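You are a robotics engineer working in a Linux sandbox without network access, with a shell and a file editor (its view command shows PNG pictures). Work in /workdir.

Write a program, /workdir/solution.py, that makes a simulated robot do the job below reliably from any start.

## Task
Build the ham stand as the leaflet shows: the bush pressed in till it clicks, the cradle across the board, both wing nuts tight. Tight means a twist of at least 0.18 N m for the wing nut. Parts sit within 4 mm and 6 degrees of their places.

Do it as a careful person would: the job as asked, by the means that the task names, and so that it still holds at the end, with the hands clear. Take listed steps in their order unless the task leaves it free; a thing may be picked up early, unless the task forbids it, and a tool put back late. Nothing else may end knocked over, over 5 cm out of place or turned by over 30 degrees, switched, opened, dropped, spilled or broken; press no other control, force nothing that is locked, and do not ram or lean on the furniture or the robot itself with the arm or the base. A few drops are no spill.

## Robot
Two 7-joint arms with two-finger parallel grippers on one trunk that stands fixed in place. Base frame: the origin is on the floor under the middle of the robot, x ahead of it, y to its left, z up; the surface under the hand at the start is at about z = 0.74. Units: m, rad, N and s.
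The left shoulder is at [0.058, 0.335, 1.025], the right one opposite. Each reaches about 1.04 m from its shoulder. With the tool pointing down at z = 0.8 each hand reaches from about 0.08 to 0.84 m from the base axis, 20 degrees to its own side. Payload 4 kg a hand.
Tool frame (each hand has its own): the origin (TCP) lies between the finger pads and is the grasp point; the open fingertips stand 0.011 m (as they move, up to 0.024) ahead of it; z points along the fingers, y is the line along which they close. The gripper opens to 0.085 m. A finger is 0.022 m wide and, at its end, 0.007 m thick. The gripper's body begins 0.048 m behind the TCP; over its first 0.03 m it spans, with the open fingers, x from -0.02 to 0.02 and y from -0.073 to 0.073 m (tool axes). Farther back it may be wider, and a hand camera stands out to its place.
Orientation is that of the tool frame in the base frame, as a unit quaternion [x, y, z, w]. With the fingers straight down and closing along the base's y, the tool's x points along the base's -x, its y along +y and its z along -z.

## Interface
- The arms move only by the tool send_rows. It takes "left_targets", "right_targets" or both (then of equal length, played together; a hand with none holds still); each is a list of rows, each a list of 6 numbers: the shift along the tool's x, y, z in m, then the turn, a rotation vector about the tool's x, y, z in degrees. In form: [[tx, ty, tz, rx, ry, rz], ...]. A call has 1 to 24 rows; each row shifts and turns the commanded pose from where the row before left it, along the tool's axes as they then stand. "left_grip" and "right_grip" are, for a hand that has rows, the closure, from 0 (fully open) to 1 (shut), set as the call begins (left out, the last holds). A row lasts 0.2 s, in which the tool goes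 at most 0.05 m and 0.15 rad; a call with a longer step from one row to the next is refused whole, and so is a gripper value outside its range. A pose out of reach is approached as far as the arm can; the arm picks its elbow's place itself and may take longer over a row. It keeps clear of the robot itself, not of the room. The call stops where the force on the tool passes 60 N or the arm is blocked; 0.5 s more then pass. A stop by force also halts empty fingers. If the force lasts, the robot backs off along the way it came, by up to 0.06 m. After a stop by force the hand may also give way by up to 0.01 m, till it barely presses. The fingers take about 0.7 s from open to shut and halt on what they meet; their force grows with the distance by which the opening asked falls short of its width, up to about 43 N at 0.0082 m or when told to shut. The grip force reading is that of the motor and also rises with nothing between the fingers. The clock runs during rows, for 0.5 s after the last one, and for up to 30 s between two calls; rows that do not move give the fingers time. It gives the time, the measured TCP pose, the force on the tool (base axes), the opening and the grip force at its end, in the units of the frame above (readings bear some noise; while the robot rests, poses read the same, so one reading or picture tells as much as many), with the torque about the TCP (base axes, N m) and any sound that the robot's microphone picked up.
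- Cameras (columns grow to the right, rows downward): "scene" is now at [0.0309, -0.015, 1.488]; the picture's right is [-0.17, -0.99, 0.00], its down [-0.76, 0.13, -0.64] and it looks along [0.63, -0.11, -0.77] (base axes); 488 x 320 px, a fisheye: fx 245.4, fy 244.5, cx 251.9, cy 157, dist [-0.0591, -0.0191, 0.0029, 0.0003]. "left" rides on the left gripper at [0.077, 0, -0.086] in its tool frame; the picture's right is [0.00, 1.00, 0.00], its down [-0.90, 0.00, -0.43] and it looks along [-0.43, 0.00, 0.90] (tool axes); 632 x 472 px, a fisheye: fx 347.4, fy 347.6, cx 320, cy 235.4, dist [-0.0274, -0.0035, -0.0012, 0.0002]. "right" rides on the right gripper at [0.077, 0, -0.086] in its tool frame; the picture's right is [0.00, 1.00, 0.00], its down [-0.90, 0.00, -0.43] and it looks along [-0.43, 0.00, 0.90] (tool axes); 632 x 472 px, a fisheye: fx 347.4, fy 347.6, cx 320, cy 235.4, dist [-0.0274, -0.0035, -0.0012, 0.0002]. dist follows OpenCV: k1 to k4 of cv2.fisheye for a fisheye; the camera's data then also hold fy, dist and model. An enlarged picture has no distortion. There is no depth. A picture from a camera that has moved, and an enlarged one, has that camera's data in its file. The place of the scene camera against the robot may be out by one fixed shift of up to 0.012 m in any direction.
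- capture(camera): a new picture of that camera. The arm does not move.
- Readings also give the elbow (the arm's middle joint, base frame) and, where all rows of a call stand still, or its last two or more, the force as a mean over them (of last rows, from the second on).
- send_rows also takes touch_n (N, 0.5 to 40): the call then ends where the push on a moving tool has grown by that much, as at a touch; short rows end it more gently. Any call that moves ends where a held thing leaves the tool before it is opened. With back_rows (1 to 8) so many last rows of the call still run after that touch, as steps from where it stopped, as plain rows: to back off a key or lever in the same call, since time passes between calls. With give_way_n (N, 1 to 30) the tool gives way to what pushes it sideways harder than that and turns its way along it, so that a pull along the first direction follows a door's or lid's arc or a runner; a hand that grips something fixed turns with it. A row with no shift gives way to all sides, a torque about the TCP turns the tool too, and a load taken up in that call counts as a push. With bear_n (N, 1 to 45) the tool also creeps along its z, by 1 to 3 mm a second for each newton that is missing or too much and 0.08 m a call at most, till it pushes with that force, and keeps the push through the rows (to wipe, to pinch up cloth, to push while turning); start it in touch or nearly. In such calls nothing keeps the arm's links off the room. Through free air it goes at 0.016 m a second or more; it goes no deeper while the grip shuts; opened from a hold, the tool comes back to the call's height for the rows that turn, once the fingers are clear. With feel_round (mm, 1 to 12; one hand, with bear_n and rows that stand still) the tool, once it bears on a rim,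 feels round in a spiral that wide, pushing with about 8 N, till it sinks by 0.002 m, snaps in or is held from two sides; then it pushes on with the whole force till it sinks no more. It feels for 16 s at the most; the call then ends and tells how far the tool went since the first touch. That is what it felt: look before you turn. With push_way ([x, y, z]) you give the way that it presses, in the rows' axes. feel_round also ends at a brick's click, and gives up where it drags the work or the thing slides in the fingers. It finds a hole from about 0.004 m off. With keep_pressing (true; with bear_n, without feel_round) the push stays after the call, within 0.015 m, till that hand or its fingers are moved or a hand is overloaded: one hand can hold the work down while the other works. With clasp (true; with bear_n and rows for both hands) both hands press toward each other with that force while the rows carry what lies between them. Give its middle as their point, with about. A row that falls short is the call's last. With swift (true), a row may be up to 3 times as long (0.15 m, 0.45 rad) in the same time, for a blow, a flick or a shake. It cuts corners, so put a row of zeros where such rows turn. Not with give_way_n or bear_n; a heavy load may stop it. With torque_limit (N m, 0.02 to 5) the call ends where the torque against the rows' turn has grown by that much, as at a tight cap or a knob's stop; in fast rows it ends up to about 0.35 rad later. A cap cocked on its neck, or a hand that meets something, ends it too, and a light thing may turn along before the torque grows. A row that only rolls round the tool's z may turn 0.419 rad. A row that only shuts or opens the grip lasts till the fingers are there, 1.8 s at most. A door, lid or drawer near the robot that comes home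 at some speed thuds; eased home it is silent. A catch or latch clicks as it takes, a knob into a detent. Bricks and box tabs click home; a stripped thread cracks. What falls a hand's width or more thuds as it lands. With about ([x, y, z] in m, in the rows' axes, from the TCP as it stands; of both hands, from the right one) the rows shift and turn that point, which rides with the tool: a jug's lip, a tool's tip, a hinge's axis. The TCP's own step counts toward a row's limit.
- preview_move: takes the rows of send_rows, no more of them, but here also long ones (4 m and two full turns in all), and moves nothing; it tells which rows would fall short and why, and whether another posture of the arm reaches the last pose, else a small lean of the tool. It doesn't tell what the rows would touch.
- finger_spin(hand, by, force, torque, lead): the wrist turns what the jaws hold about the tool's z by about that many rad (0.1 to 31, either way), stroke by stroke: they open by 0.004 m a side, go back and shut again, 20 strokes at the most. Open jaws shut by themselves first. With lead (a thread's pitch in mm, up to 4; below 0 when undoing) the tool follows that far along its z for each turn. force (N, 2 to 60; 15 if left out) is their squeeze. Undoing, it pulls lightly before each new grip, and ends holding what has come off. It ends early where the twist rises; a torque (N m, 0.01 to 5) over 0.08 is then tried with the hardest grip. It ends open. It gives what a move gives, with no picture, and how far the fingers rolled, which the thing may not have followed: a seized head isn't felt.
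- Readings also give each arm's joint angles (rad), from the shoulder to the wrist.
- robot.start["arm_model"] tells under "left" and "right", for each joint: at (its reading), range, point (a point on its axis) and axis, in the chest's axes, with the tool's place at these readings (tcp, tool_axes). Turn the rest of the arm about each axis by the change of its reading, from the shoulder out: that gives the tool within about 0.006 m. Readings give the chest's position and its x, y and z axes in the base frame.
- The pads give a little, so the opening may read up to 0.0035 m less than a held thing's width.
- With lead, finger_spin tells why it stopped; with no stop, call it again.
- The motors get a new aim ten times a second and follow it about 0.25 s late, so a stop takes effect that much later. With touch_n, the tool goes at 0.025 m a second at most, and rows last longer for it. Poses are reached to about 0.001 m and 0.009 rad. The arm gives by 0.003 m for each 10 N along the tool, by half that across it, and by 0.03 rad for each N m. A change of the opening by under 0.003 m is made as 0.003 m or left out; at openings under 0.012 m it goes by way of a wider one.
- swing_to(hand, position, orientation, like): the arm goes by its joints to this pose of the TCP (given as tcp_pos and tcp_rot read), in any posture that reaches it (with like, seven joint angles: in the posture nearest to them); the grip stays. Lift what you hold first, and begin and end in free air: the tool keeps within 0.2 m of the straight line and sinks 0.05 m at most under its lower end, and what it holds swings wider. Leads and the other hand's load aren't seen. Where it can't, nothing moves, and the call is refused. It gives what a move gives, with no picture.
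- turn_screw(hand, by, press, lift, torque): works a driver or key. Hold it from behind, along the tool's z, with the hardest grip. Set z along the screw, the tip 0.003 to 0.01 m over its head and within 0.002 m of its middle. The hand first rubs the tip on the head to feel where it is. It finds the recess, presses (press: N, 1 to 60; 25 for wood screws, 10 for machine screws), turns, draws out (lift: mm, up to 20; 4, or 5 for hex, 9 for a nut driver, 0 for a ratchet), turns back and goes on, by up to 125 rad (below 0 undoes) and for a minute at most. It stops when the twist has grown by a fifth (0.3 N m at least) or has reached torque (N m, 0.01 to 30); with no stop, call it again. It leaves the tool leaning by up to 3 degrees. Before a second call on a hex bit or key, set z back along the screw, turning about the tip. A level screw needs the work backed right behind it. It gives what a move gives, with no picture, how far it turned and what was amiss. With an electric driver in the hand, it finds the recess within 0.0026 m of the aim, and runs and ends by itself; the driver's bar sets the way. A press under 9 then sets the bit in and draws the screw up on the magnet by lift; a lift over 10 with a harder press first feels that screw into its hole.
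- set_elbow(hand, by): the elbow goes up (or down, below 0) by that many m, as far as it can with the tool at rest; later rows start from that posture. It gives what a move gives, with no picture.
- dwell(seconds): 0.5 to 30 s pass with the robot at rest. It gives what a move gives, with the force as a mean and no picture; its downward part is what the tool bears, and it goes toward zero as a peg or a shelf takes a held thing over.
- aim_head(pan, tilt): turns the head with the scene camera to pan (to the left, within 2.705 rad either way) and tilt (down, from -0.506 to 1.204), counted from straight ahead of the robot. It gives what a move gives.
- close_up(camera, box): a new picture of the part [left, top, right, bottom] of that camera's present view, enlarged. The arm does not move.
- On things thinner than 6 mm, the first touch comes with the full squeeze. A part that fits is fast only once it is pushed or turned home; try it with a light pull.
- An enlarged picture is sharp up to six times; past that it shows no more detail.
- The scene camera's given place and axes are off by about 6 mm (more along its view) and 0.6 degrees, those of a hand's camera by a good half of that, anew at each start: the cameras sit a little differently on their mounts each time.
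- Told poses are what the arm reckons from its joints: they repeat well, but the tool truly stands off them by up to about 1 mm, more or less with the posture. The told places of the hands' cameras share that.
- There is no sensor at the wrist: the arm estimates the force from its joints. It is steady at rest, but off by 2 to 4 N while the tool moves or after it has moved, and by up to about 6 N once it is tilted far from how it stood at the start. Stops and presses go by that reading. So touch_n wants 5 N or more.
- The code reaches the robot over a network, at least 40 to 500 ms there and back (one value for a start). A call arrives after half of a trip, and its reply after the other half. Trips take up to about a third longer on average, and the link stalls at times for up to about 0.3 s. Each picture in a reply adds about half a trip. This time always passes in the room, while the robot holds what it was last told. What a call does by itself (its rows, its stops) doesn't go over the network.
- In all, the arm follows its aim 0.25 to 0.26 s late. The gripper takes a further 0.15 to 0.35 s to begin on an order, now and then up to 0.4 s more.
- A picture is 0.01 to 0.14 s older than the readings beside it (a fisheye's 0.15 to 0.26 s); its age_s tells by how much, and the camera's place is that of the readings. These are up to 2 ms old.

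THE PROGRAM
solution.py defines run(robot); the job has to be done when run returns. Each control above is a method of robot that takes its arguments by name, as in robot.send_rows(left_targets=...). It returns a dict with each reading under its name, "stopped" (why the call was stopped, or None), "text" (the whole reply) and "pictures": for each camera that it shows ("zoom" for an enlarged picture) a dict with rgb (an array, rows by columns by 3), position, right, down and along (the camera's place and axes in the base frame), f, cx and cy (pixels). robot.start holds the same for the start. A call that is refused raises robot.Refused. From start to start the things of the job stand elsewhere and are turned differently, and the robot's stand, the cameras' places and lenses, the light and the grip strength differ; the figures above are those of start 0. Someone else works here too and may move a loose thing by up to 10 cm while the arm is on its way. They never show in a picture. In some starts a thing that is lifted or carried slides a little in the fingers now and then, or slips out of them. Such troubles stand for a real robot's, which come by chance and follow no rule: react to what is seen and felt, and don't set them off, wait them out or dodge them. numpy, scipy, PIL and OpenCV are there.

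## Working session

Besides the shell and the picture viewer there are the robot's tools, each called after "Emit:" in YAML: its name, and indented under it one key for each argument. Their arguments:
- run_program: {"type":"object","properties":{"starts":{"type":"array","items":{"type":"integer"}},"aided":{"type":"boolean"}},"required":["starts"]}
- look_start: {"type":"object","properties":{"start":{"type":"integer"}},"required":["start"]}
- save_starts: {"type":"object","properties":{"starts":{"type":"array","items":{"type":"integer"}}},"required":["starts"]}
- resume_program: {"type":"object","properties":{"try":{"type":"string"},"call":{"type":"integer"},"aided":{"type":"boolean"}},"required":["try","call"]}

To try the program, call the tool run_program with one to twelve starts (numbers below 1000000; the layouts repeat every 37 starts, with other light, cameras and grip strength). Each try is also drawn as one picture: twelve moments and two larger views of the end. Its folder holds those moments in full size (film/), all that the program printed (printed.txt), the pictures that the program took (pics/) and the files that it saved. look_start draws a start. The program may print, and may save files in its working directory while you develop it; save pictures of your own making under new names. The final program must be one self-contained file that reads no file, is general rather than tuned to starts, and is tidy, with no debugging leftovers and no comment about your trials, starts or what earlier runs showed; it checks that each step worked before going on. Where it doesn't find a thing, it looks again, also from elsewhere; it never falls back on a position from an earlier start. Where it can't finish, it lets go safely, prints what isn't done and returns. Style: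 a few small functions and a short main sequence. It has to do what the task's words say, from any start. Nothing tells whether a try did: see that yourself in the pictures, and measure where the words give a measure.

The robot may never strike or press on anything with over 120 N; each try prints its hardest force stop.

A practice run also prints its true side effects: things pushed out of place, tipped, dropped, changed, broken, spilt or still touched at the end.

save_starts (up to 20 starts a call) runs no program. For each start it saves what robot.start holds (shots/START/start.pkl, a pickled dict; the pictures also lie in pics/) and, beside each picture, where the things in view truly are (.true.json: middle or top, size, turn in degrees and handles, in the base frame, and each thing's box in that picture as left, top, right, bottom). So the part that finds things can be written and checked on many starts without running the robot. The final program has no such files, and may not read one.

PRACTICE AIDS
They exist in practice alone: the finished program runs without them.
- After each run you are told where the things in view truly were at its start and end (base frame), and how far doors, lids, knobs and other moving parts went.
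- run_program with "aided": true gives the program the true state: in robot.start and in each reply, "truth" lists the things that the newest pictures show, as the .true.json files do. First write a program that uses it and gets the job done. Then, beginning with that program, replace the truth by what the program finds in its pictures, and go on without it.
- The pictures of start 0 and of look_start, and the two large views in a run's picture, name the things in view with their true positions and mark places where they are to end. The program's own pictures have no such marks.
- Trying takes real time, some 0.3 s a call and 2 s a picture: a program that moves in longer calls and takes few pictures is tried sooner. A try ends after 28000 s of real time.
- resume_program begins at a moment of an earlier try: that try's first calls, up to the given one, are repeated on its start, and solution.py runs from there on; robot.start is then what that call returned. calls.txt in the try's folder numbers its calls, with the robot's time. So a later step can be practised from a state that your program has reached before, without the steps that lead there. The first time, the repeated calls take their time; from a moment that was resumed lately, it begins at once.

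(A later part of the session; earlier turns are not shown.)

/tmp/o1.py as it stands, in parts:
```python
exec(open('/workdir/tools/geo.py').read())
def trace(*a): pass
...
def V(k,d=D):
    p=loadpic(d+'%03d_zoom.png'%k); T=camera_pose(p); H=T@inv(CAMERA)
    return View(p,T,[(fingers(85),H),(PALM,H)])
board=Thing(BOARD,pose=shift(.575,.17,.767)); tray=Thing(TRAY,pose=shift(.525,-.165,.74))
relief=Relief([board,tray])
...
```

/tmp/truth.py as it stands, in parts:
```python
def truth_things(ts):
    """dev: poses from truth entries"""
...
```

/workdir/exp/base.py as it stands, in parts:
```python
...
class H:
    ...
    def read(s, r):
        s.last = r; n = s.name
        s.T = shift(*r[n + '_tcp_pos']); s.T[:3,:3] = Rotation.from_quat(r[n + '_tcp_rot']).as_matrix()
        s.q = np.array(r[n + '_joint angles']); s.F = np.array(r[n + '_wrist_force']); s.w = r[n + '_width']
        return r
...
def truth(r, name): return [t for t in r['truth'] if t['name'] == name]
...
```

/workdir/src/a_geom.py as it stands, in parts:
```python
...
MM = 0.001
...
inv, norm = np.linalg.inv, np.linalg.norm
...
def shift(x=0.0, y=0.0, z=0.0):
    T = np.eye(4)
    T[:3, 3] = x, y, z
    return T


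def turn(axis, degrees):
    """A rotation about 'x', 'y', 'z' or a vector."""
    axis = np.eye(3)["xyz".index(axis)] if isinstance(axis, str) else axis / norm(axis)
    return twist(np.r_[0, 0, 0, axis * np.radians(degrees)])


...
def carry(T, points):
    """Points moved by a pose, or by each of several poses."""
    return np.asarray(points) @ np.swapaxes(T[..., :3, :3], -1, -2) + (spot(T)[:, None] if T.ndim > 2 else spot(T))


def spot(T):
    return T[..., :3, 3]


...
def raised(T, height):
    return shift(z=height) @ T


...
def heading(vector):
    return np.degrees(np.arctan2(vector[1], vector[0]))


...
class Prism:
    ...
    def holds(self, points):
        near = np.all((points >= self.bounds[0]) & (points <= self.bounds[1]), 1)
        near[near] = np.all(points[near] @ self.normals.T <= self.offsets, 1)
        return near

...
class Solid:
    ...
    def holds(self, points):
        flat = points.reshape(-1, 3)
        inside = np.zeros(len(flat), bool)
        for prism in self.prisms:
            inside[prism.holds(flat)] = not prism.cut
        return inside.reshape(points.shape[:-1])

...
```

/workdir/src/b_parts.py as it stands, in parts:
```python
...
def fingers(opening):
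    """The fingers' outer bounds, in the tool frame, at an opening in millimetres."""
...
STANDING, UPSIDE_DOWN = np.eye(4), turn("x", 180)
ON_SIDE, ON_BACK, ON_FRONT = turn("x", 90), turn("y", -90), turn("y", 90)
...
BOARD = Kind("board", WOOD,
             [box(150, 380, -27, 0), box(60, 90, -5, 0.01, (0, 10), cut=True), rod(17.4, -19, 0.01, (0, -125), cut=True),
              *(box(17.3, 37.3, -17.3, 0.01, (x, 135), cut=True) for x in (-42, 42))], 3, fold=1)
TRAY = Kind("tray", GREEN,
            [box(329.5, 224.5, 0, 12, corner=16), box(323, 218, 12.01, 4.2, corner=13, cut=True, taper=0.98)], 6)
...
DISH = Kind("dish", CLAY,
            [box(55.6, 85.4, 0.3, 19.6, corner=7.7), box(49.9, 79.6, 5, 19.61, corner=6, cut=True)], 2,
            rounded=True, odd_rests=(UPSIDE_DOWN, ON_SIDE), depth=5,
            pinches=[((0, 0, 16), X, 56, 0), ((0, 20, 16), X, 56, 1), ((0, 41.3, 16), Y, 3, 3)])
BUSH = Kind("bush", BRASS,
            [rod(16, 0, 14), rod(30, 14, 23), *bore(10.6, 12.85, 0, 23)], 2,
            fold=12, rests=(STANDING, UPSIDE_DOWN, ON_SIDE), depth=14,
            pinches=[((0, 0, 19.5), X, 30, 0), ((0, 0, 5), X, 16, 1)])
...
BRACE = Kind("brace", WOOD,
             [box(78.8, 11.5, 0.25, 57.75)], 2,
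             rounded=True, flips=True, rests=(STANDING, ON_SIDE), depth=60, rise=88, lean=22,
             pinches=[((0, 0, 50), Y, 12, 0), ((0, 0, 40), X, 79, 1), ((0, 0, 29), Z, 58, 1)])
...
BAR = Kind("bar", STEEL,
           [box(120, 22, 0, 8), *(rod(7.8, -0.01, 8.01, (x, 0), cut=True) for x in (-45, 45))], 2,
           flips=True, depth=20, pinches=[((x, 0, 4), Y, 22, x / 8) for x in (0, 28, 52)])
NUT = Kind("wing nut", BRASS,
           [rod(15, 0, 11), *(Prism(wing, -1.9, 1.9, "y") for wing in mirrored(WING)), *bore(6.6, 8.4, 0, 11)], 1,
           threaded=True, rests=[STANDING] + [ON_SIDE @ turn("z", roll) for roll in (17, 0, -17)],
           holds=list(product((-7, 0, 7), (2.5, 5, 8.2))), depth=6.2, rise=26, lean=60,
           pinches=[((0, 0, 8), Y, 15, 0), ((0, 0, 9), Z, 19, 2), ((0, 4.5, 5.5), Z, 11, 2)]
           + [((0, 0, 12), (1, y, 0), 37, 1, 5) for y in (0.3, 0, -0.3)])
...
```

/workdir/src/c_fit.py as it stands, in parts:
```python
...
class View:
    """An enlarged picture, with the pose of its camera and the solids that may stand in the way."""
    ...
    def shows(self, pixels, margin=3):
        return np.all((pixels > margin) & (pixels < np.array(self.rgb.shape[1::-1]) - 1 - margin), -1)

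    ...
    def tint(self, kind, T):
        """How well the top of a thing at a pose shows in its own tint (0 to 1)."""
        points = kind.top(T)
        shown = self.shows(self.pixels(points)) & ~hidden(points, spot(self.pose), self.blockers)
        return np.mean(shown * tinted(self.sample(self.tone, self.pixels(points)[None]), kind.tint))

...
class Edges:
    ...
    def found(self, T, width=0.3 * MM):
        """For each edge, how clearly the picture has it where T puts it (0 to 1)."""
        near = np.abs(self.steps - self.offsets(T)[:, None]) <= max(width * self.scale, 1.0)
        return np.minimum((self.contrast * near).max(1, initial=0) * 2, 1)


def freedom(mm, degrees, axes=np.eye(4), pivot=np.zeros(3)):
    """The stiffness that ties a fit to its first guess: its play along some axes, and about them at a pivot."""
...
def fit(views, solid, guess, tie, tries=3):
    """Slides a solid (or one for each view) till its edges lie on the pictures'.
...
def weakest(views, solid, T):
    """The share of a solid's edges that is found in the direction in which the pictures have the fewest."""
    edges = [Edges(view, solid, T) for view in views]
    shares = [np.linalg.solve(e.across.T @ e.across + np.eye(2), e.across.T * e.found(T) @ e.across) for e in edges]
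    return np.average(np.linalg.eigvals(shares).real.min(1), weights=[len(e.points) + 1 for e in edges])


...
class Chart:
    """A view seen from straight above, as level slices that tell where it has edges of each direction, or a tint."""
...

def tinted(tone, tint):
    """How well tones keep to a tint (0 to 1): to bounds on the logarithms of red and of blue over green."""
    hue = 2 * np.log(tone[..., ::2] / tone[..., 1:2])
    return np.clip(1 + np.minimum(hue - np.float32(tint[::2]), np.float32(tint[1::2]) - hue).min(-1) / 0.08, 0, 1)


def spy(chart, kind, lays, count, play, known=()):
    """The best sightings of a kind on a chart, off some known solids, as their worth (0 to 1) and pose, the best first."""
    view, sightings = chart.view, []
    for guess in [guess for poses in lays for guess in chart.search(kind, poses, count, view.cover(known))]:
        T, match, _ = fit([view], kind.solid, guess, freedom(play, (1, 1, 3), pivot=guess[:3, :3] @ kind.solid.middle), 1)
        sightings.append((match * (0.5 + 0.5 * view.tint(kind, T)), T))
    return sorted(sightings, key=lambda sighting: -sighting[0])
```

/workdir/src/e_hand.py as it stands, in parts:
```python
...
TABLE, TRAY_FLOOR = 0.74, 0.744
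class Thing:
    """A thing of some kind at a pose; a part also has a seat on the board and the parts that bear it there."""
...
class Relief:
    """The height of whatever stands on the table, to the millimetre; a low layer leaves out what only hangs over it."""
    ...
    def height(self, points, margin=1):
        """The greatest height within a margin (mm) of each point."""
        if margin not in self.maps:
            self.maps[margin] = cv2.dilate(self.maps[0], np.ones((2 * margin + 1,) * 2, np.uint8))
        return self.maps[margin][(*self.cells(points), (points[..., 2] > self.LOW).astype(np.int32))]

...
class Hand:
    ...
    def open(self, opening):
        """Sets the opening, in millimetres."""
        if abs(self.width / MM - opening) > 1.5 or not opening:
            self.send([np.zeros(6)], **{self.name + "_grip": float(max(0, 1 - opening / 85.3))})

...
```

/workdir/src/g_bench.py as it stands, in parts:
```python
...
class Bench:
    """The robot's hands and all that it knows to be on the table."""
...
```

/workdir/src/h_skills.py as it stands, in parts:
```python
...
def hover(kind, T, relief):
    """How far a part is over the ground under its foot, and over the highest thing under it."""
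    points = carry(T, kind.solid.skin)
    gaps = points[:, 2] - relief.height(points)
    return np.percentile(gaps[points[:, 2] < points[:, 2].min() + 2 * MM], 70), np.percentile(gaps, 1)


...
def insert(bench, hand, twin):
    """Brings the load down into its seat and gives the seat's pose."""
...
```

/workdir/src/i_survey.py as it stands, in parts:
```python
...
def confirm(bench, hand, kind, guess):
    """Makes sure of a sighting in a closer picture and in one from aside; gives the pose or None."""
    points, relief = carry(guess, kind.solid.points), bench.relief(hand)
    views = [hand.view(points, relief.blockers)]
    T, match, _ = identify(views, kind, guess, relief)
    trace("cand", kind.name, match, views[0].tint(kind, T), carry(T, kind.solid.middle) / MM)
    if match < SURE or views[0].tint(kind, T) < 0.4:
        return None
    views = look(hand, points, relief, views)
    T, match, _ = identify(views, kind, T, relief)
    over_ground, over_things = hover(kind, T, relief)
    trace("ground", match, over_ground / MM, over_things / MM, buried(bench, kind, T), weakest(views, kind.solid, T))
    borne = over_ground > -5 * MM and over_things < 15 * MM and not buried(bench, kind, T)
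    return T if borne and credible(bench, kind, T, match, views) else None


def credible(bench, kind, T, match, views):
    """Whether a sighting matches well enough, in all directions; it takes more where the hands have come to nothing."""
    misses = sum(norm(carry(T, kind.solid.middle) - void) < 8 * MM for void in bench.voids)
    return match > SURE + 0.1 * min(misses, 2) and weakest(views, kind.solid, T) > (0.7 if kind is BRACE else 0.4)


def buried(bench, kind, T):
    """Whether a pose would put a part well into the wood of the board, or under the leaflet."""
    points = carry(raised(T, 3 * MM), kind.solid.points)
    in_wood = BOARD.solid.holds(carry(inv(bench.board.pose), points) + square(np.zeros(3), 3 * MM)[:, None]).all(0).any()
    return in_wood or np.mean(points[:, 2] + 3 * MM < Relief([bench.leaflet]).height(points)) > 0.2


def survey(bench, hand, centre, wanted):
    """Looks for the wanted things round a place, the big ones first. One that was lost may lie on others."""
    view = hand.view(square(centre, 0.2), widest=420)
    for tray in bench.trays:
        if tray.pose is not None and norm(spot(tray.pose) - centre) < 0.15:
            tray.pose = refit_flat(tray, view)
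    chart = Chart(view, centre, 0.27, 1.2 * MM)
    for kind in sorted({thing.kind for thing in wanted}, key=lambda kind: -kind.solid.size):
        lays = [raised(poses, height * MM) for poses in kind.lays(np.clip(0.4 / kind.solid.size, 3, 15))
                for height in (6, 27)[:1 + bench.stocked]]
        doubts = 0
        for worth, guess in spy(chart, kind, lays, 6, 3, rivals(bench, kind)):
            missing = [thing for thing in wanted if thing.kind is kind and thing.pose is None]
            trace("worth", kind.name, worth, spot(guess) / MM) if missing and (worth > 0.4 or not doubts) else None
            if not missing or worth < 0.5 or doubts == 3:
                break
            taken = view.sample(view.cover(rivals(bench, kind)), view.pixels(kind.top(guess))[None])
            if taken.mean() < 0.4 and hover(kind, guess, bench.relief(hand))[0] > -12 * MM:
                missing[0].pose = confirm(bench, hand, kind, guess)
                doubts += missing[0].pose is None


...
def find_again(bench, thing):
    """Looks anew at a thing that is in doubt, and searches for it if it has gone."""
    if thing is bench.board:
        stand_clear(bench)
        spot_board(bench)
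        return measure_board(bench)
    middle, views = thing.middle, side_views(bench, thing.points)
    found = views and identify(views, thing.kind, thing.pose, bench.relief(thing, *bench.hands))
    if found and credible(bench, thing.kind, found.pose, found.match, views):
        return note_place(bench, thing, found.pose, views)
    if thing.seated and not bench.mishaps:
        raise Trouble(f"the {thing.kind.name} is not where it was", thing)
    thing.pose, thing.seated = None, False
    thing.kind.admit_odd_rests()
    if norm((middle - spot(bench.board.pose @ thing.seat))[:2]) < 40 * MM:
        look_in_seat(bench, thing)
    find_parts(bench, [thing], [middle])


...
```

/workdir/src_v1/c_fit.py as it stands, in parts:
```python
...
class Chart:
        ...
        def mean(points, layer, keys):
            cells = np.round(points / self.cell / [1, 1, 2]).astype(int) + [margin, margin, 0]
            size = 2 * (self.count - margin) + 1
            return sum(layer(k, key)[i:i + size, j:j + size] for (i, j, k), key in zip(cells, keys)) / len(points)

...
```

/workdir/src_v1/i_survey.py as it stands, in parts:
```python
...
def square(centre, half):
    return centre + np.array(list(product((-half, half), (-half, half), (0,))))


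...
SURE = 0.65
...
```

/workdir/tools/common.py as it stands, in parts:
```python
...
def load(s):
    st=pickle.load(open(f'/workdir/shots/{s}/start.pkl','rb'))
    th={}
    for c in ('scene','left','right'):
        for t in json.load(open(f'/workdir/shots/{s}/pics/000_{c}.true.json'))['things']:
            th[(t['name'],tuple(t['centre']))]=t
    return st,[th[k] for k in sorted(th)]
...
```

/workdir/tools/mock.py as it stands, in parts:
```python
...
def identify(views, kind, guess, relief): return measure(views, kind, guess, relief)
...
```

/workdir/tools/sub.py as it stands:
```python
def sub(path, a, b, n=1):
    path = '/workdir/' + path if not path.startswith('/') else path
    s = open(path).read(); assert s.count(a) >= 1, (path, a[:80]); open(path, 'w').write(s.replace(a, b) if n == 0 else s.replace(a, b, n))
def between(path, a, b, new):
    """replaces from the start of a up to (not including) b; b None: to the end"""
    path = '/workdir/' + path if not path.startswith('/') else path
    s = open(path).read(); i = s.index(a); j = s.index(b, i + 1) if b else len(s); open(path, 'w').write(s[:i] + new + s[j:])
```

View /workdir/view/a.png

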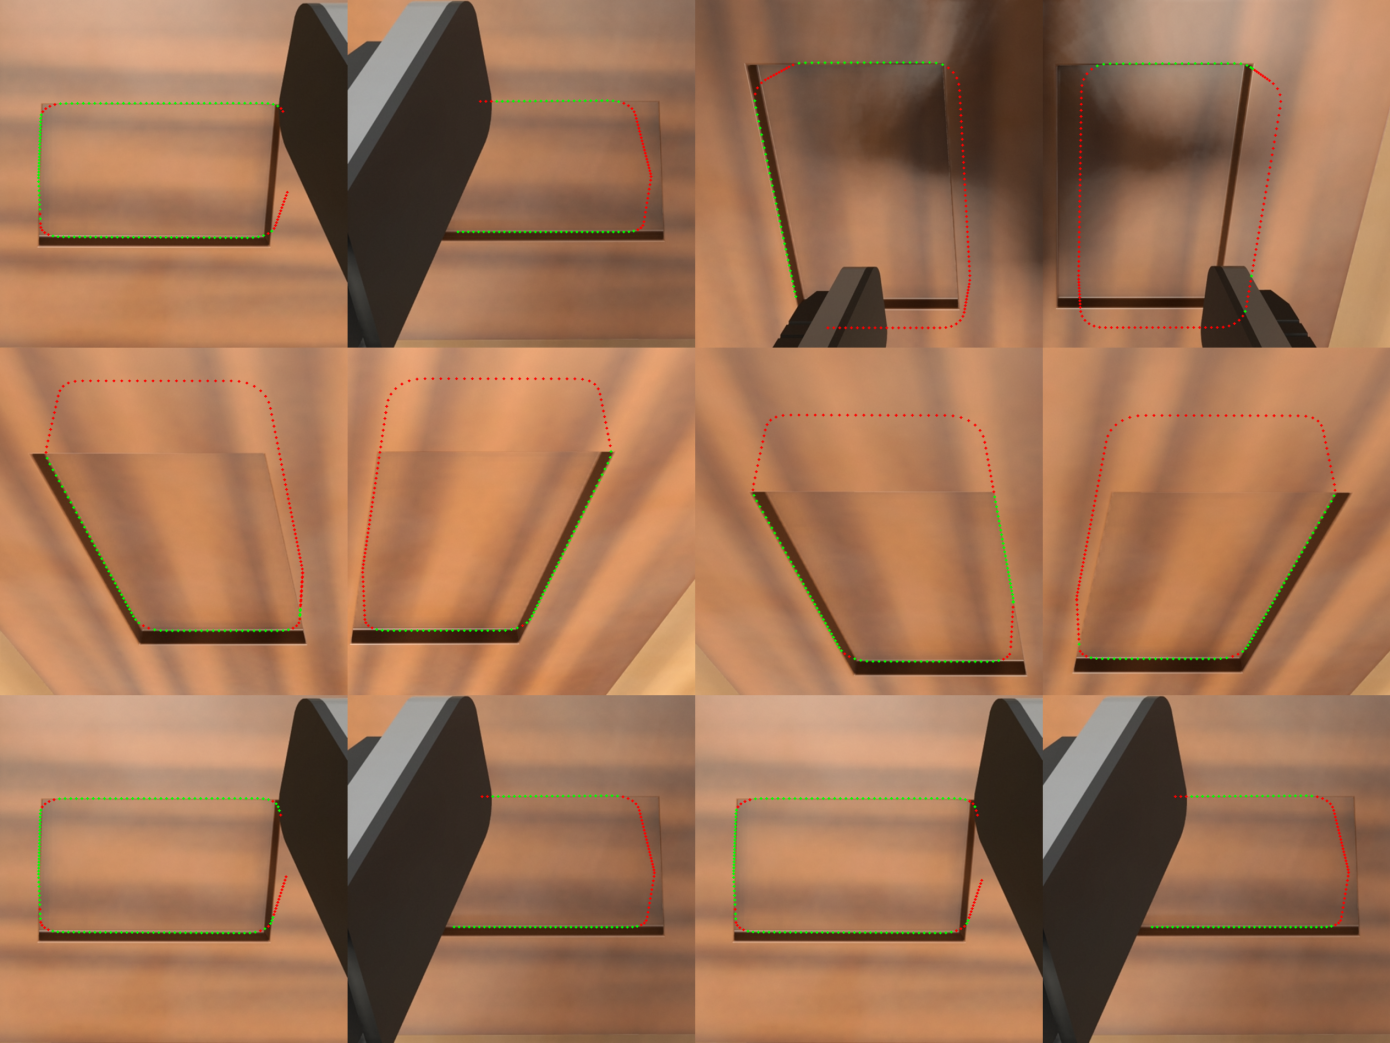

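```bash
cd /workdir && python3 - <<'E'
import sys; sys.path.insert(0,'/workdir/tools')
from sub import *
between('src/c_fit.py','def tinted(tone, tint):','def spy(','''def tinted(tone, tint):
    """How well tones keep to a tint (0 to 1): to bounds on the logarithms of red and of blue over green.

    A colour that is overexposed may be stronger against the others than it shows.
    """
    hue, glare = 2 * np.log(tone[..., ::2] / tone[..., 1:2]), np.clip(tone - 15.6, 0, 0.4)
    glare -= glare.min(-1, keepdims=True)
    slack = np.minimum(hue + glare[..., ::2] - np.float32(tint[::2]), np.float32(tint[1::2]) - hue + glare[..., 1:2])
    return np.clip(1 + slack.min(-1) / 0.08, 0, 1)


''')
between('src/i_survey.py','''    trace("ground", match''','def survey(','''    trace("ground", match, over_ground / MM, over_things / MM, buried(bench, kind, T), weakest(views, kind.solid, T))
    borne = over_ground > -5 * MM and over_things < 15 * MM and not buried(bench, kind, T)
    return T if borne and credible(bench, kind, T, match, views) and prevails(bench, kind, T, match, views) else None


def credible(bench, kind, T, match, views):
    """Whether a sighting matches well enough, in all directions.

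    It takes more where the hands have come to nothing, and for a part that shows no more than a plain outline.
    """
    misses = sum(norm(carry(T, kind.solid.middle) - void) < 8 * MM for void in bench.voids)
    plain = kind is BRACE or kind is DISH and T[2, 2] < 0.5
    return match > SURE + 0.1 * min(misses, 2) and weakest(views, kind.solid, T) > (0.7 if plain else 0.4)


def prevails(bench, kind, T, match, views):
    """Whether a sighting matches better than any loose part that was taken to be in its very place; that is then lost."""
    for part in bench.parts:
        if part.pose is not None and not part.seated and norm(part.middle - carry(T, kind.solid.middle)) < 10 * MM:
            if fit(views, part.kind.solid, part.pose, freedom(3, 2)).match > match:
                return False
            trace("ousted", part.kind.name, kind.name)
            part.pose = None
    return True


def sunk(bench, kind, T):
    """The share of a part that a pose would put well into the wood of the board."""
    points = carry(inv(bench.board.pose) @ raised(T, 3 * MM), kind.solid.points)
    return BOARD.solid.holds(points + square(np.zeros(3), 3 * MM)[:, None]).all(0).mean()


def buried(bench, kind, T):
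    """Whether a pose would put a part into the board, or under the leaflet."""
    points = carry(T, kind.solid.points)
    return sunk(bench, kind, T) > 0 or np.mean(points[:, 2] + 6 * MM < Relief([bench.leaflet]).height(points)) > 0.2


''')
sub('src/i_survey.py','''    if found and credible(bench, thing.kind, found.pose, found.match, views):
''','''    possible = found and (thing.seated or sunk(bench, thing.kind, found.pose) < 0.5)
    if possible and credible(bench, thing.kind, found.pose, found.match, views):
''')
E
python3 /tmp/o1.py | grep -v hue &
python3 - <<'E'
import glob,json,cv2,numpy as np,os
for d in sorted(glob.glob('/workdir/runs/0[5-8]*')):
    if not os.path.exists(d+'/printed.txt'): continue
    out=[]
    for f in sorted(glob.glob(d+'/pics/0[3-9]?_zoom.json')):
        j=json.load(open(f))
        if j['f']<420 and 1.0<j['position'][2]<1.12:
            im=cv2.imread(f.replace('.json','.png'))[...,::-1]
            out.append('%s:%s %.2f'%(os.path.basename(f)[:3],np.percentile(im.reshape(-1,3),99.5,axis=0).astype(int).tolist(),(im[...,0]>245).mean()))
    if out: print(os.path.basename(d),' | '.join(out[:4]))
E
wait
```

```text
050_start23 035:[237, 229, 226] 0.00 | 039:[239, 228, 215] 0.00 | 087:[248, 251, 254] 0.01
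050_start24 034:[253, 236, 220] 0.01 | 038:[255, 255, 241] 0.06 | 071:[242, 244, 248] 0.00
050_start25 034:[226, 222, 201] 0.00 | 038:[228, 236, 208] 0.00 | 085:[255, 255, 255] 0.45
054_start26 034:[244, 236, 225] 0.00 | 038:[255, 255, 254] 0.10 | 085:[233, 228, 224] 0.00
054_start27 034:[248, 242, 242] 0.01 | 038:[255, 255, 226] 0.05 | 084:[255, 255, 254] 0.02
054_start28 034:[236, 225, 211] 0.00 | 038:[250, 246, 230] 0.05 | 081:[254, 248, 247] 0.03
061_start29 034:[255, 253, 236] 0.05 | 038:[255, 255, 255] 0.08 | 090:[255, 255, 255] 0.03
061_start30 034:[255, 236, 219] 0.04 | 038:[255, 255, 228] 0.06 | 080:[244, 252, 255] 0.00
061_start31 034:[225, 232, 224] 0.00 | 038:[252, 251, 209] 0.05 | 090:[239, 241, 247] 0.00
062_start32 034:[242, 248, 245] 0.00 | 038:[255, 247, 241] 0.02 | 088:[246, 246, 245] 0.01
062_start33 034:[255, 255, 255] 0.36 | 038:[255, 255, 234] 0.06 | 097:[245, 233, 225] 0.00
062_start34 034:[247, 234, 224] 0.01 | 038:[249, 245, 210] 0.04 | 074:[242, 247, 245] 0.00
077_start15 035:[228, 213, 203] 0.00 | 039:[255, 255, 221] 0.05 | 078:[246, 249, 252] 0.01
077_start23 035:[237, 229, 227] 0.00 | 039:[239, 228, 215] 0.00 | 087:[248, 251, 254] 0.01
077_start34 034:[247, 234, 224] 0.01 | 038:[249, 244, 210] 0.04 | 074:[242, 247, 245] 0.00
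078_start35 034:[255, 253, 236] 0.18 | 038:[255, 255, 238] 0.09 | 078:[255, 255, 255] 0.12
078_start36 034:[255, 255, 247] 0.08 | 038:[255, 255, 244] 0.07 | 075:[245, 245, 244] 0.00
078_start97 034:[205, 204, 198] 0.00 | 038:[255, 255, 237] 0.05 | 075:[172, 174, 175] 0.00
085_start111 035:[251, 252, 244] 0.03 | 039:[255, 255, 244] 0.05 | 083:[255, 255, 255] 0.12
085_start115 035:[236, 236, 228] 0.00 | 039:[252, 255, 236] 0.07 | 082:[255, 252, 243] 0.06
085_start119 035:[244, 229, 207] 0.00 | 040:[255, 255, 221] 0.05 | 080:[255, 255, 255] 0.62
dish 0.10371786779528396 [(np.float32(0.92), array([ 490., -221.,  739.])), (np.float32(0.57), array([545.,   6., 756.])), (np.float32(0.52), array([591., -97., 768.])), (np.float32(0.51), array([608.,   6., 757.])), (np.float32(0.51), array([624., -98., 769.]))]
   [90] match 0.85 ev 98 tint [0.94] weak 0.79 [ 491.3 -220.8  753.3] [0. 0. 1.] [0.264 0.253]
   [92] match 0.86 ev 100 tint [0.95] weak 0.81 [ 491.2 -220.8  753.3] [0. 0. 1.] [0.251 0.239]
   [96] match 1.00 ev 80 tint [0.72] weak 0.98 [ 491.2 -220.5  753.4] [-0. -0.  1.] [0.348 0.338]
   [92, 96] match 0.89 ev 173 tint [0.93, 0.7] weak 0.85 [ 491.2 -220.5  753.6] [-0.  0.  1.] [0.541 0.531]
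brace 0.09822392783838366 [(np.float32(0.84), array([ 491., -220.,  743.])), (np.float32(0.75), array([592., -90., 751.])), (np.float32(0.72), array([639., -90., 750.])), (np.float32(0.69), array([ 491., -111.,  750.])), (np.float32(0.63), array([624., -90., 751.]))]
   [90] match 0.75 ev 52 tint [0.77] weak 0.76 [ 488.3 -225.   735.1] [-0.  1. -0.] [-14.074 -14.087]
   [92] match 0.77 ev 54 tint [0.78] weak 0.74 [ 488.3 -225.   735. ] [-0.  1. -0.] [-14.146 -14.159]
   [96] match 0.88 ev 66 tint [0.83] weak 0.75 [ 494.2 -220.9  748.2] [0. 1. 0.] [-0.955 -0.965]
   [92, 96] match 0.73 ev 94 tint [0.78, 0.83] weak 0.57 [ 494.3 -220.8  747.3] [0. 1. 0.] [-1.852 -1.866]
```

```bash
cd /workdir && ls shots | tr '\n' ' '; cat > /tmp/o3.py <<'E'
exec(open('/tmp/o1.py').read().split("if __name__")[0]); exec(open('/workdir/tools/truth.py').read())
new=tinted
def old(tone, tint):
    hue = 2 * np.log(tone[..., ::2] / tone[..., 1:2])
    return np.clip(1 + np.minimum(hue - np.float32(tint[::2]), np.float32(tint[1::2]) - hue).min(-1) / 0.08, 0, 1)
for job in sys.argv[1:]:
    run,k,lay=job.split(':'); w=V(int(k),'/workdir/runs/%s/pics/'%run); tr=truth_things(load(int(lay))[1])
    c=min((spot(p) for kk,p in tr if kk is TRAY),key=lambda p:norm((p-spot(w.pose))[:2])); c=np.r_[c[:2],TABLE]
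    chart=Chart(w,c,0.27,1.2*MM)
    for kind in (DISH,BUSH,NUT,BAR):
        mids=[carry(p,kind.solid.middle) for kk,p in tr if kk is kind]
        lays=[raised(p,6*MM) for p in kind.lays(np.clip(0.4/kind.solid.size,3,15))]; out=[]
        for tinted in (old,new):
            S=spy(chart,kind,lays,6,3)
            out.append(' '.join(('*' if min([norm((carry(T,kind.solid.middle)-m)[:2]) for m in mids]+[1])<0.012 else '')+'%.2f'%s for s,T in S[:7]))
        print(job,kind.name,'old',out[0],'| new',out[1],flush=True)
E
cat > /tmp/o4.py <<'E'
exec(open('/tmp/o1.py').read().split("if __name__")[0])
class R: start=load(8)[0]
b=Bench(R()); b.board.pose=board.pose; b.trays[1].pose=tray.pose; b.leaflet.pose=shift(.853,.265,TABLE)
brace=[p for p in b.parts if p.kind is BRACE][0]; dish=b.parts[0]
vs=[V(92),V(96)]
g=shift(.491,-.221,.744)@turn('z',90); fd=identify(vs,DISH,g,relief); print(fd.match)
gb=shift(.494,-.221,.742)@BRACE.rests[1]; fb=identify(vs,BRACE,gb,relief); print(fb.match)
brace.pose=fb.pose
for v in vs: v.blockers=v.blockers[:2]+brace.shapes
f=identify(vs,DISH,g,b.relief(*b.hands)); print('dish with false brace',f.match,np.array(hover(DISH,f.pose,b.relief(*b.hands)))*1000,buried(b,DISH,f.pose),sunk(b,DISH,f.pose),credible(b,DISH,f.pose,f.match,vs),prevails(b,DISH,f.pose,f.match,vs),brace.pose)
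dish.pose=fd.pose
for v in vs: v.blockers=v.blockers[:2]+dish.shapes
f=identify(vs,BRACE,gb,b.relief(*b.hands)); print('false brace with dish',f.match,np.array(hover(BRACE,f.pose,b.relief(*b.hands)))*1000,credible(b,BRACE,f.pose,f.match,vs),prevails(b,BRACE,f.pose,f.match,vs),dish.pose is None)
for p in b.parts[:5]: print(p.kind.name,[round(sunk(b,p.kind,shift(*o)@b.board.pose@p.seat),2) for o in ((0,0,0),(.004,.003,-.002))])
E
(python3 /tmp/o3.py 085_start119:80:8 085_start119:127:8 > /tmp/a.txt 2>&1; python3 /tmp/o4.py >> /tmp/a.txt 2>&1) & python3 /tmp/o3.py 050_start25:85:25 085_start111:83:0 085_start119:149:8 > /tmp/b.txt 2>&1; wait; cat /tmp/a.txt /tmp/b.txt
```

```text
0 1 10 11 12 13 14 15 16 17 18 19 2 20 21 22 23 24 25 26 27 28 29 3 30 31 32 33 34 4 5 6 7 8 9 085_start119:80:8 dish old *0.62 0.42 0.40 0.37 0.37 0.34 | new *0.92 0.57 0.52 0.51 0.51 0.50
085_start119:80:8 bush old *0.92 0.68 0.62 *0.53 *0.53 0.45 0.43 | new *0.92 0.68 0.62 0.59 *0.53 *0.53 0.47
085_start119:80:8 wing nut old *0.85 *0.83 *0.81 *0.77 0.76 *0.76 0.73 | new *0.83 *0.83 *0.81 *0.80 *0.77 *0.76 *0.74
085_start119:80:8 bar old 0.32 0.31 0.31 0.30 0.29 0.24 | new 0.32 0.31 0.31 0.30 0.29 0.24
085_start119:127:8 dish old *0.51 0.48 0.48 0.43 0.38 0.37 | new 0.86 *0.70 0.59 0.56 0.50 0.43
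085_start119:127:8 bush old *0.91 *0.61 *0.60 *0.59 *0.57 *0.55 *0.50 | new *0.91 0.62 *0.61 *0.60 *0.59 *0.57 *0.55
085_start119:127:8 wing nut old *0.82 *0.81 0.75 *0.74 *0.74 0.70 0.70 | new *0.82 *0.81 0.75 *0.74 *0.74 0.70 0.70
085_start119:127:8 bar old *0.73 0.31 0.31 0.31 0.28 0.27 | new *0.73 0.31 0.31 0.31 0.28 0.27
0.8973738
0.7253205
dish with false brace 0.92349315 [-8.896 -8.914] False 0.0 True True None
false brace with dish 0.6819481 [  0.842 -14.02 ] False False False
dish [np.float64(0.0), np.float64(0.0)]
bush [np.float64(0.0), np.float64(0.06)]
cradle [np.float64(0.0), np.float64(0.0)]
upright [np.float64(0.0), np.float64(0.02)]
upright [np.float64(0.0), np.float64(0.02)]
050_start25:85:25 dish old *0.84 *0.80 *0.76 0.52 0.44 0.40 | new *0.84 0.61 0.57 0.57 0.55 0.49
050_start25:85:25 bush old *0.93 *0.68 *0.65 *0.63 *0.59 *0.58 0.45 | new *0.93 *0.68 *0.65 *0.63 *0.59 *0.58 0.45
050_start25:85:25 wing nut old *0.93 *0.88 *0.85 0.81 0.81 0.81 0.78 | new *0.95 *0.95 *0.86 *0.85 0.81 0.81 0.81
050_start25:85:25 bar old *0.79 0.57 0.55 0.53 0.05 0.05 | new *0.79 0.57 0.55 0.53 0.05 0.05
085_start111:83:0 dish old *0.77 *0.75 0.48 0.46 0.39 0.36 | new *0.84 0.57 0.57 0.53 0.47 0.43
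085_start111:83:0 bush old *0.91 *0.69 *0.60 *0.57 *0.56 *0.48 *0.48 | new *0.91 *0.69 *0.60 *0.57 *0.56 *0.48 *0.48
085_start111:83:0 wing nut old *0.83 0.82 0.81 *0.77 *0.75 0.74 *0.71 | new *0.90 *0.84 0.82 *0.82 0.81 *0.80 *0.76
085_start111:83:0 bar old *0.93 0.51 0.40 0.38 0.36 0.30 | new *0.93 0.51 0.40 0.38 0.36 0.30
085_start119:149:8 dish old 0.63 *0.59 0.46 0.43 0.42 0.41 | new *0.77 0.74 0.63 0.61 0.58 0.47
085_start119:149:8 bush old 0.50 0.49 0.43 0.40 0.39 0.39 0.38 | new 0.44 0.38 0.38 0.35 0.33 0.30 0.30
085_start119:149:8 wing nut old *0.56 0.51 *0.49 0.47 0.45 *0.44 0.42 | new *0.59 *0.54 *0.53 0.50 0.49 *0.47 0.46
085_start119:149:8 bar old *0.84 *0.79 0.43 0.38 0.27 0.21 | new *0.84 *0.79 0.43 0.38 0.27 0.21
```

```bash
cd /workdir && python3 - <<'E'
import sys; sys.path.insert(0,'/workdir/tools')
from sub import *
between('src/i_survey.py','def prevails(','def sunk(','''def mistaken(views, kind, found, relief):
    """Whether what was taken for the dish is rather the brace, or the other way round; their outlines are alike."""
    double = {DISH: BRACE, BRACE: DISH}.get(kind)
    if not double:
        return False
    middle, yaw = carry(found.pose, kind.solid.middle), heading(found.pose[:3, 0]) + 90
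    guess = shift(*middle) @ turn("z", yaw) @ (STANDING if double is DISH else ON_SIDE) @ shift(*-double.solid.middle)
    return identify(views, double, guess, relief).evidence > found.evidence


''')
sub('src/i_survey.py','''    T, match, _ = identify(views, kind, T, relief)
    over_ground''','''    T, match, _ = found = identify(views, kind, T, relief)
    over_ground''')
sub('src/i_survey.py','and prevails(bench, kind, T, match, views) else','and not mistaken(views, kind, found, relief) else')
E
grep -n "ON_SIDE *[,=]" src/b_parts.py | head -3
cat > /tmp/o5.py <<'E'
exec(open('/tmp/o1.py').read().split("if __name__")[0])
import random
def test(tag,vs,kind,g,relief):
    found=identify(vs,kind,g,relief); double={DISH:BRACE,BRACE:DISH}[kind]
    middle, yaw = carry(found.pose, kind.solid.middle), heading(found.pose[:3, 0]) + 90
    guess = shift(*middle) @ turn("z", yaw) @ (STANDING if double is DISH else ON_SIDE) @ shift(*-double.solid.middle)
    o=identify(vs,double,guess,relief)
    print(tag,kind.name,'%.2f %.0f'%found[1:],'weak %.2f'%weakest(vs,kind.solid,found.pose),'double %.2f %.0f'%o[1:],'true mistaken',mistaken(vs,kind,found,relief),'double mistaken',mistaken(vs,double,o,relief),flush=True)
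if sys.argv[1]=='0':
    test('119',[V(92),V(96)],DISH,shift(.491,-.221,.744)@turn('z',90),relief)
fs=[]
for d in sorted(glob.glob('/workdir/runs/0[4-7]*')):
    if not os.path.exists(d+'/log.txt'): continue
    L=open(d+'/log.txt').read().splitlines()
    for want in ('dish','brace'):
        for i,l in enumerate(L):
            if 'ground 0.' in l or 'ground 1.' in l:
                ms=[m for m in L[max(0,i-2):i] if ' measure '+want+' match 0.9' in m or ' measure '+want+' match 0.8' in m]
                if ms: fs.append(d+'/'+ms[0].split()[2]+'.pkl'); break
fs=[f for f in fs if os.path.exists(f)]; random.Random(1).shuffle(fs)
for f in fs[int(sys.argv[1])::2][:7]:
    p=pickle.load(open(f,'rb')); kind={'dish':DISH,'brace':BRACE}[p['kind']]
    vs=[View(dict(rgb=cv2.imdecode(v['jpg'],1),f=v['f'],cx=v['centre'][0],cy=v['centre'][1]),v['pose'],[(fingers(s),P) for s,P in v['blockers'] if isinstance(s,int)]) for v in p['views']]
    m=carry(p['T'],kind.solid.middle); test(f[14:],vs,kind,p['T'],Relief([Thing(TRAY,pose=shift(m[0],m[1],.74))]))
E
sed -i 's/^import random/import random, os/' /tmp/o5.py; python3 /tmp/o5.py 0 > /tmp/a.txt 2>&1 & python3 /tmp/o5.py 1 > /tmp/b.txt 2>&1; wait; cat /tmp/a.txt /tmp/b.txt
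```

```text
37:ON_SIDE, ON_BACK, ON_FRONT = turn("x", 90), turn("y", -90), turn("y", 90)
151:              rests=(STANDING, ON_SIDE, turn("y", 56)), depth=16,
156:               fold=1, rests=(STANDING, ON_BACK, ON_FRONT), odd_rests=(ON_SIDE, inv(ON_SIDE)), holds=FIRM, depth=16, lean=60,
119 dish 0.90 175 weak 0.85 double 0.73 93 true mistaken False double mistaken True
077_start23/v041.pkl dish 0.89 203 weak 0.82 double 0.80 114 true mistaken False double mistaken True
041_start49/v039.pkl brace 0.96 160 weak 0.90 double 0.63 94 true mistaken False double mistaken True
077_start15/v040.pkl brace 0.97 161 weak 0.95 double 0.54 58 true mistaken False double mistaken True
040_start18/v039.pkl brace 0.95 156 weak 0.91 double 0.57 66 true mistaken False double mistaken True
047_start58/v043.pkl dish 0.80 160 weak 0.73 double 0.78 108 true mistaken False double mistaken True
041_start44/v039.pkl brace 0.94 151 weak 0.88 double 0.57 66 true mistaken False double mistaken True
047_start21/v024.pkl brace 0.84 87 weak 0.16 double 0.41 3 true mistaken False double mistaken True
077_start23/v043.pkl brace 0.95 156 weak 0.88 double 0.63 94 true mistaken False double mistaken True
041_start49/v037.pkl dish 0.86 190 weak 0.76 double 0.81 117 true mistaken False double mistaken True
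040_start16/v040.pkl brace 0.99 170 weak 0.97 double 0.63 96 true mistaken False double mistaken True
077_start34/v039.pkl brace 0.94 152 weak 0.87 double 0.56 62 true mistaken False double mistaken True
043_start20/v042.pkl brace 0.92 147 weak 0.85 double 0.54 53 true mistaken False double mistaken True
047_start57/v036.pkl dish 0.91 209 weak 0.87 double 0.80 114 true mistaken False double mistaken True
040_start16/v038.pkl dish 0.81 169 weak 0.69 double 0.79 110 true mistaken False double mistaken True
```

```bash
cd /workdir && cp -r src src_bak86 && python3 tools/final.py && cp solution.py final_086.py && grep -c "trace" solution.py; diff final_085.py solution.py
```

```text
2085 lines; too long: []
0
659,661c659,666
<     """How well tones keep to a tint (0 to 1): to bounds on the logarithms of red and of blue over green."""
<     hue = 2 * np.log(tone[..., ::2] / tone[..., 1:2])
<     return np.clip(1 + np.minimum(hue - np.float32(tint[::2]), np.float32(tint[1::2]) - hue).min(-1) / 0.08, 0, 1)
---
>     """How well tones keep to a tint (0 to 1): to bounds on the logarithms of red and of blue over green.
> 
>     A colour that is overexposed may be stronger against the others than it shows.
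>     """
>     hue, glare = 2 * np.log(tone[..., ::2] / tone[..., 1:2]), np.clip(tone - 15.6, 0, 0.4)
>     glare -= glare.min(-1, keepdims=True)
>     slack = np.minimum(hue + glare[..., ::2] - np.float32(tint[::2]), np.float32(tint[1::2]) - hue + glare[..., 1:2])
>     return np.clip(1 + slack.min(-1) / 0.08, 0, 1)
1837c1842
<     T, match, _ = identify(views, kind, T, relief)
---
>     T, match, _ = found = identify(views, kind, T, relief)
1840c1845
<     return T if borne and credible(bench, kind, T, match, views) else None
---
>     return T if borne and credible(bench, kind, T, match, views) and not mistaken(views, kind, found, relief) else None
1844c1849,1852
<     """Whether a sighting matches well enough, in all directions; it takes more where the hands have come to nothing."""
---
>     """Whether a sighting matches well enough, in all directions.
> 
>     It takes more where the hands have come to nothing, and for a part that shows no more than a plain outline.
>     """
1846c1854,1871
<     return match > SURE + 0.1 * min(misses, 2) and weakest(views, kind.solid, T) > (0.7 if kind is BRACE else 0.4)
---
>     plain = kind is BRACE or kind is DISH and T[2, 2] < 0.5
>     return match > SURE + 0.1 * min(misses, 2) and weakest(views, kind.solid, T) > (0.7 if plain else 0.4)
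> 
> 
> def mistaken(views, kind, found, relief):
>     """Whether what was taken for the dish is rather the brace, or the other way round; their outlines are alike."""
>     double = {DISH: BRACE, BRACE: DISH}.get(kind)
>     if not double:
>         return False
>     middle, yaw = carry(found.pose, kind.solid.middle), heading(found.pose[:3, 0]) + 90
>     guess = shift(*middle) @ turn("z", yaw) @ (STANDING if double is DISH else ON_SIDE) @ shift(*-double.solid.middle)
>     return identify(views, double, guess, relief).evidence > found.evidence
> 
> 
> def sunk(bench, kind, T):
>     """The share of a part that a pose would put well into the wood of the board."""
>     points = carry(inv(bench.board.pose) @ raised(T, 3 * MM), kind.solid.points)
>     return BOARD.solid.holds(points + square(np.zeros(3), 3 * MM)[:, None]).all(0).mean()
1850,1853c1875,1877
<     """Whether a pose would put a part well into the wood of the board, or under the leaflet."""
<     points = carry(raised(T, 3 * MM), kind.solid.points)
<     in_wood = BOARD.solid.holds(carry(inv(bench.board.pose), points) + square(np.zeros(3), 3 * MM)[:, None]).all(0).any()
<     return in_wood or np.mean(points[:, 2] + 3 * MM < Relief([bench.leaflet]).height(points)) > 0.2
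---
>     """Whether a pose would put a part into the board, or under the leaflet."""
>     points = carry(T, kind.solid.points)
>     return sunk(bench, kind, T) > 0 or np.mean(points[:, 2] + 6 * MM < Relief([bench.leaflet]).height(points)) > 0.2
1936c1960,1961
<     if found and credible(bench, thing.kind, found.pose, found.match, views):
---
>     possible = found and (thing.seated or sunk(bench, thing.kind, found.pose) < 0.5)
>     if possible and credible(bench, thing.kind, found.pose, found.match, views):
```

Emit:
run_program:
  starts: [123,127,131]

```text
start 123: the program ran to its end; ended at 2036 s after 1074 calls; force stops 0; side effects: none; picture: runs/086_start123/film.png
truly, at the start (base frame, m): ham stand board middle [0.675, 0.02, 0.753], turned -90.0 degrees; upright middle [0.616, 0.429, 0.752], turned -88.0 degrees; spacer sleeve middle [0.556, 0.279, 0.759], turned -88.0 degrees; upright middle [0.619, 0.343, 0.752], turned -88.0 degrees; spacer sleeve middle [0.686, 0.283, 0.759], turned -88.0 degrees; brace panel middle [0.59, -0.265, 0.758], turned 25.0 degrees; hoof saddle middle [0.71, -0.249, 0.757], turned -90.0 degrees; clamp bar middle [0.71, -0.317, 0.756], turned -90.0 degrees; hip cradle middle [0.797, -0.382, 0.778], turned -64.0 degrees; drip dish middle [0.59, -0.373, 0.754], turned 0.0 degrees; wing nut middle [0.489, -0.225, 0.751], turned 8.0 degrees; wing nut middle [0.494, -0.336, 0.751], turned 35.0 degrees; swivel bush middle [0.482, -0.415, 0.755], turned 153.0 degrees; green spares tray middle [0.625, -0.315, 0.751], turned -90.0 degrees
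truly, at the end (base frame, m): ham stand board middle [0.675, 0.02, 0.753], turned -90.0 degrees; upright middle [0.717, 0.155, 0.867], turned -91.0 degrees; spacer sleeve middle [0.72, 0.155, 0.948], turned 34.0 degrees; upright middle [0.633, 0.154, 0.867], turned 89.0 degrees; brace panel middle [0.675, 0.155, 0.876], turned 90.0 degrees; hoof saddle middle [0.675, 0.155, 0.92], turned -89.0 degrees; clamp bar middle [0.675, 0.155, 0.967], turned -89.0 degrees; hip cradle middle [0.675, -0.105, 0.797], turned -90.0 degrees; drip dish middle [0.676, 0.03, 0.771], turned -90.0 degrees; wing nut middle [0.631, 0.155, 0.981], turned -43.0 degrees; wing nut middle [0.72, 0.155, 0.981], turned -40.0 degrees; swivel bush middle [0.675, -0.105, 0.765], turned 45.0 degrees; green parts tray middle [0.623, 0.365, 0.746], turned -88.0 degrees; green spares tray middle [0.625, -0.314, 0.751], turned -90.0 degrees
Setback: the fingers missed the wing nut.
The ham stand is built.

start 127: the program ran to its end; ended at 4479 s after 1539 calls; force stops 0; side effects: none; picture: runs/086_start127/film.png
truly, at the start (base frame, m): ham stand board middle [0.575, 0.02, 0.753], turned -90.0 degrees; upright middle [0.513, 0.434, 0.752], turned -93.0 degrees; spacer sleeve middle [0.441, 0.29, 0.759], turned -93.0 degrees; upright middle [0.509, 0.348, 0.752], turned -93.0 degrees; spacer sleeve middle [0.571, 0.283, 0.759], turned -93.0 degrees; brace panel middle [0.488, -0.26, 0.758], turned 123.0 degrees; hoof saddle middle [0.607, -0.238, 0.757], turned -87.0 degrees; clamp bar middle [0.611, -0.306, 0.756], turned -87.0 degrees; hip cradle middle [0.614, -0.372, 0.783], turned -87.0 degrees; drip dish middle [0.494, -0.368, 0.754], turned 3.0 degrees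; wing nut middle [0.404, -0.247, 0.754], turned -87.0 degrees; wing nut middle [0.383, -0.275, 0.751], turned -101.0 degrees; swivel bush middle [0.41, -0.356, 0.755], turned -31.0 degrees; green spares tray middle [0.526, -0.308, 0.751], turned -87.0 degrees; ham stand leaflet middle [0.85, -0.097, 0.873], turned -89.0 degrees; green parts tray middle [0.515, 0.37, 0.746], turned -93.0 degrees
truly, at the end (base frame, m): ham stand board middle [0.575, 0.02, 0.753], turned -90.0 degrees; upright middle [0.617, 0.155, 0.867], turned -89.0 degrees; spacer sleeve middle [0.53, 0.154, 0.948], turned -36.0 degrees; upright middle [0.533, 0.155, 0.867], turned 91.0 degrees; spacer sleeve middle [0.62, 0.154, 0.948], turned -98.0 degrees; brace panel middle [0.575, 0.155, 0.876], turned -90.0 degrees; hoof saddle middle [0.575, 0.154, 0.92], turned 90.0 degrees; clamp bar middle [0.575, 0.155, 0.967], turned 90.0 degrees; hip cradle middle [0.575, -0.105, 0.797], turned -90.0 degrees; drip dish middle [0.576, 0.03, 0.771], turned 90.0 degrees; wing nut middle [0.62, 0.155, 0.987], turned 93.0 degrees; wing nut middle [0.383, -0.277, 0.751], turned -101.0 degrees; swivel bush middle [0.575, -0.105, 0.765], turned -32.0 degrees; green parts tray middle [0.515, 0.37, 0.746], turned -93.0 degrees; green spares tray middle [0.526, -0.309, 0.751], turned -87.0 degrees
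Setback: the wing nut is not in its seat.
Setback: the wing nut is not to be seen.
Setback: the wing nut is not to be seen.
Setback: the wing nut is not to be seen.
Setback: the upright is not where it was.
Setback: the wing nut is not where it was.
Setback: the wing nut is not to be seen.
Not done: wing nut, wing nut.

start 131: the program ran to its end; ended at 2046 s after 1023 calls; force stops 0; side effects: none; picture: runs/086_start131/film.png
truly, at the start (base frame, m): ham stand board middle [0.625, -0.03, 0.753], turned -90.0 degrees; upright middle [0.567, 0.374, 0.752], turned -88.0 degrees; spacer sleeve middle [0.508, 0.224, 0.759], turned -88.0 degrees; upright middle [0.571, 0.288, 0.752], turned -88.0 degrees; spacer sleeve middle [0.638, 0.229, 0.759], turned -88.0 degrees; brace panel middle [0.552, -0.318, 0.758], turned 130.0 degrees; hoof saddle middle [0.671, -0.297, 0.757], turned -88.0 degrees; clamp bar middle [0.674, -0.365, 0.756], turned -88.0 degrees; hip cradle middle [0.705, -0.423, 0.782], turned 75.0 degrees; drip dish middle [0.556, -0.426, 0.754], turned 2.0 degrees; wing nut middle [0.468, -0.303, 0.754], turned -88.0 degrees; wing nut middle [0.441, -0.337, 0.751], turned -87.0 degrees; swivel bush middle [0.473, -0.441, 0.755], turned -88.0 degrees; green spares tray middle [0.589, -0.367, 0.751], turned -88.0 degrees; green parts tray middle [0.575, 0.31, 0.746], turned -88.0 degrees
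truly, at the end (base frame, m): ham stand board middle [0.625, -0.03, 0.753], turned -90.0 degrees; upright middle [0.583, 0.105, 0.867], turned 89.0 degrees; spacer sleeve middle [0.67, 0.105, 0.948], turned 7.0 degrees; upright middle [0.667, 0.105, 0.867], turned -91.0 degrees; spacer sleeve middle [0.58, 0.104, 0.948], turned -113.0 degrees; brace panel middle [0.625, 0.105, 0.876], turned -90.0 degrees; hoof saddle middle [0.625, 0.105, 0.92], turned -89.0 degrees; clamp bar middle [0.625, 0.105, 0.967], turned -89.0 degrees; hip cradle middle [0.625, -0.155, 0.797], turned 89.0 degrees; drip dish middle [0.626, -0.019, 0.771], turned 90.0 degrees; wing nut middle [0.67, 0.105, 0.981], turned 115.0 degrees; wing nut middle [0.581, 0.105, 0.981], turned 127.0 degrees; swivel bush middle [0.625, -0.155, 0.765], turned -90.0 degrees; green spares tray middle [0.589, -0.367, 0.751], turned -88.0 degrees; green parts tray middle [0.575, 0.31, 0.746], turned -88.0 degrees
The ham stand is built.
```

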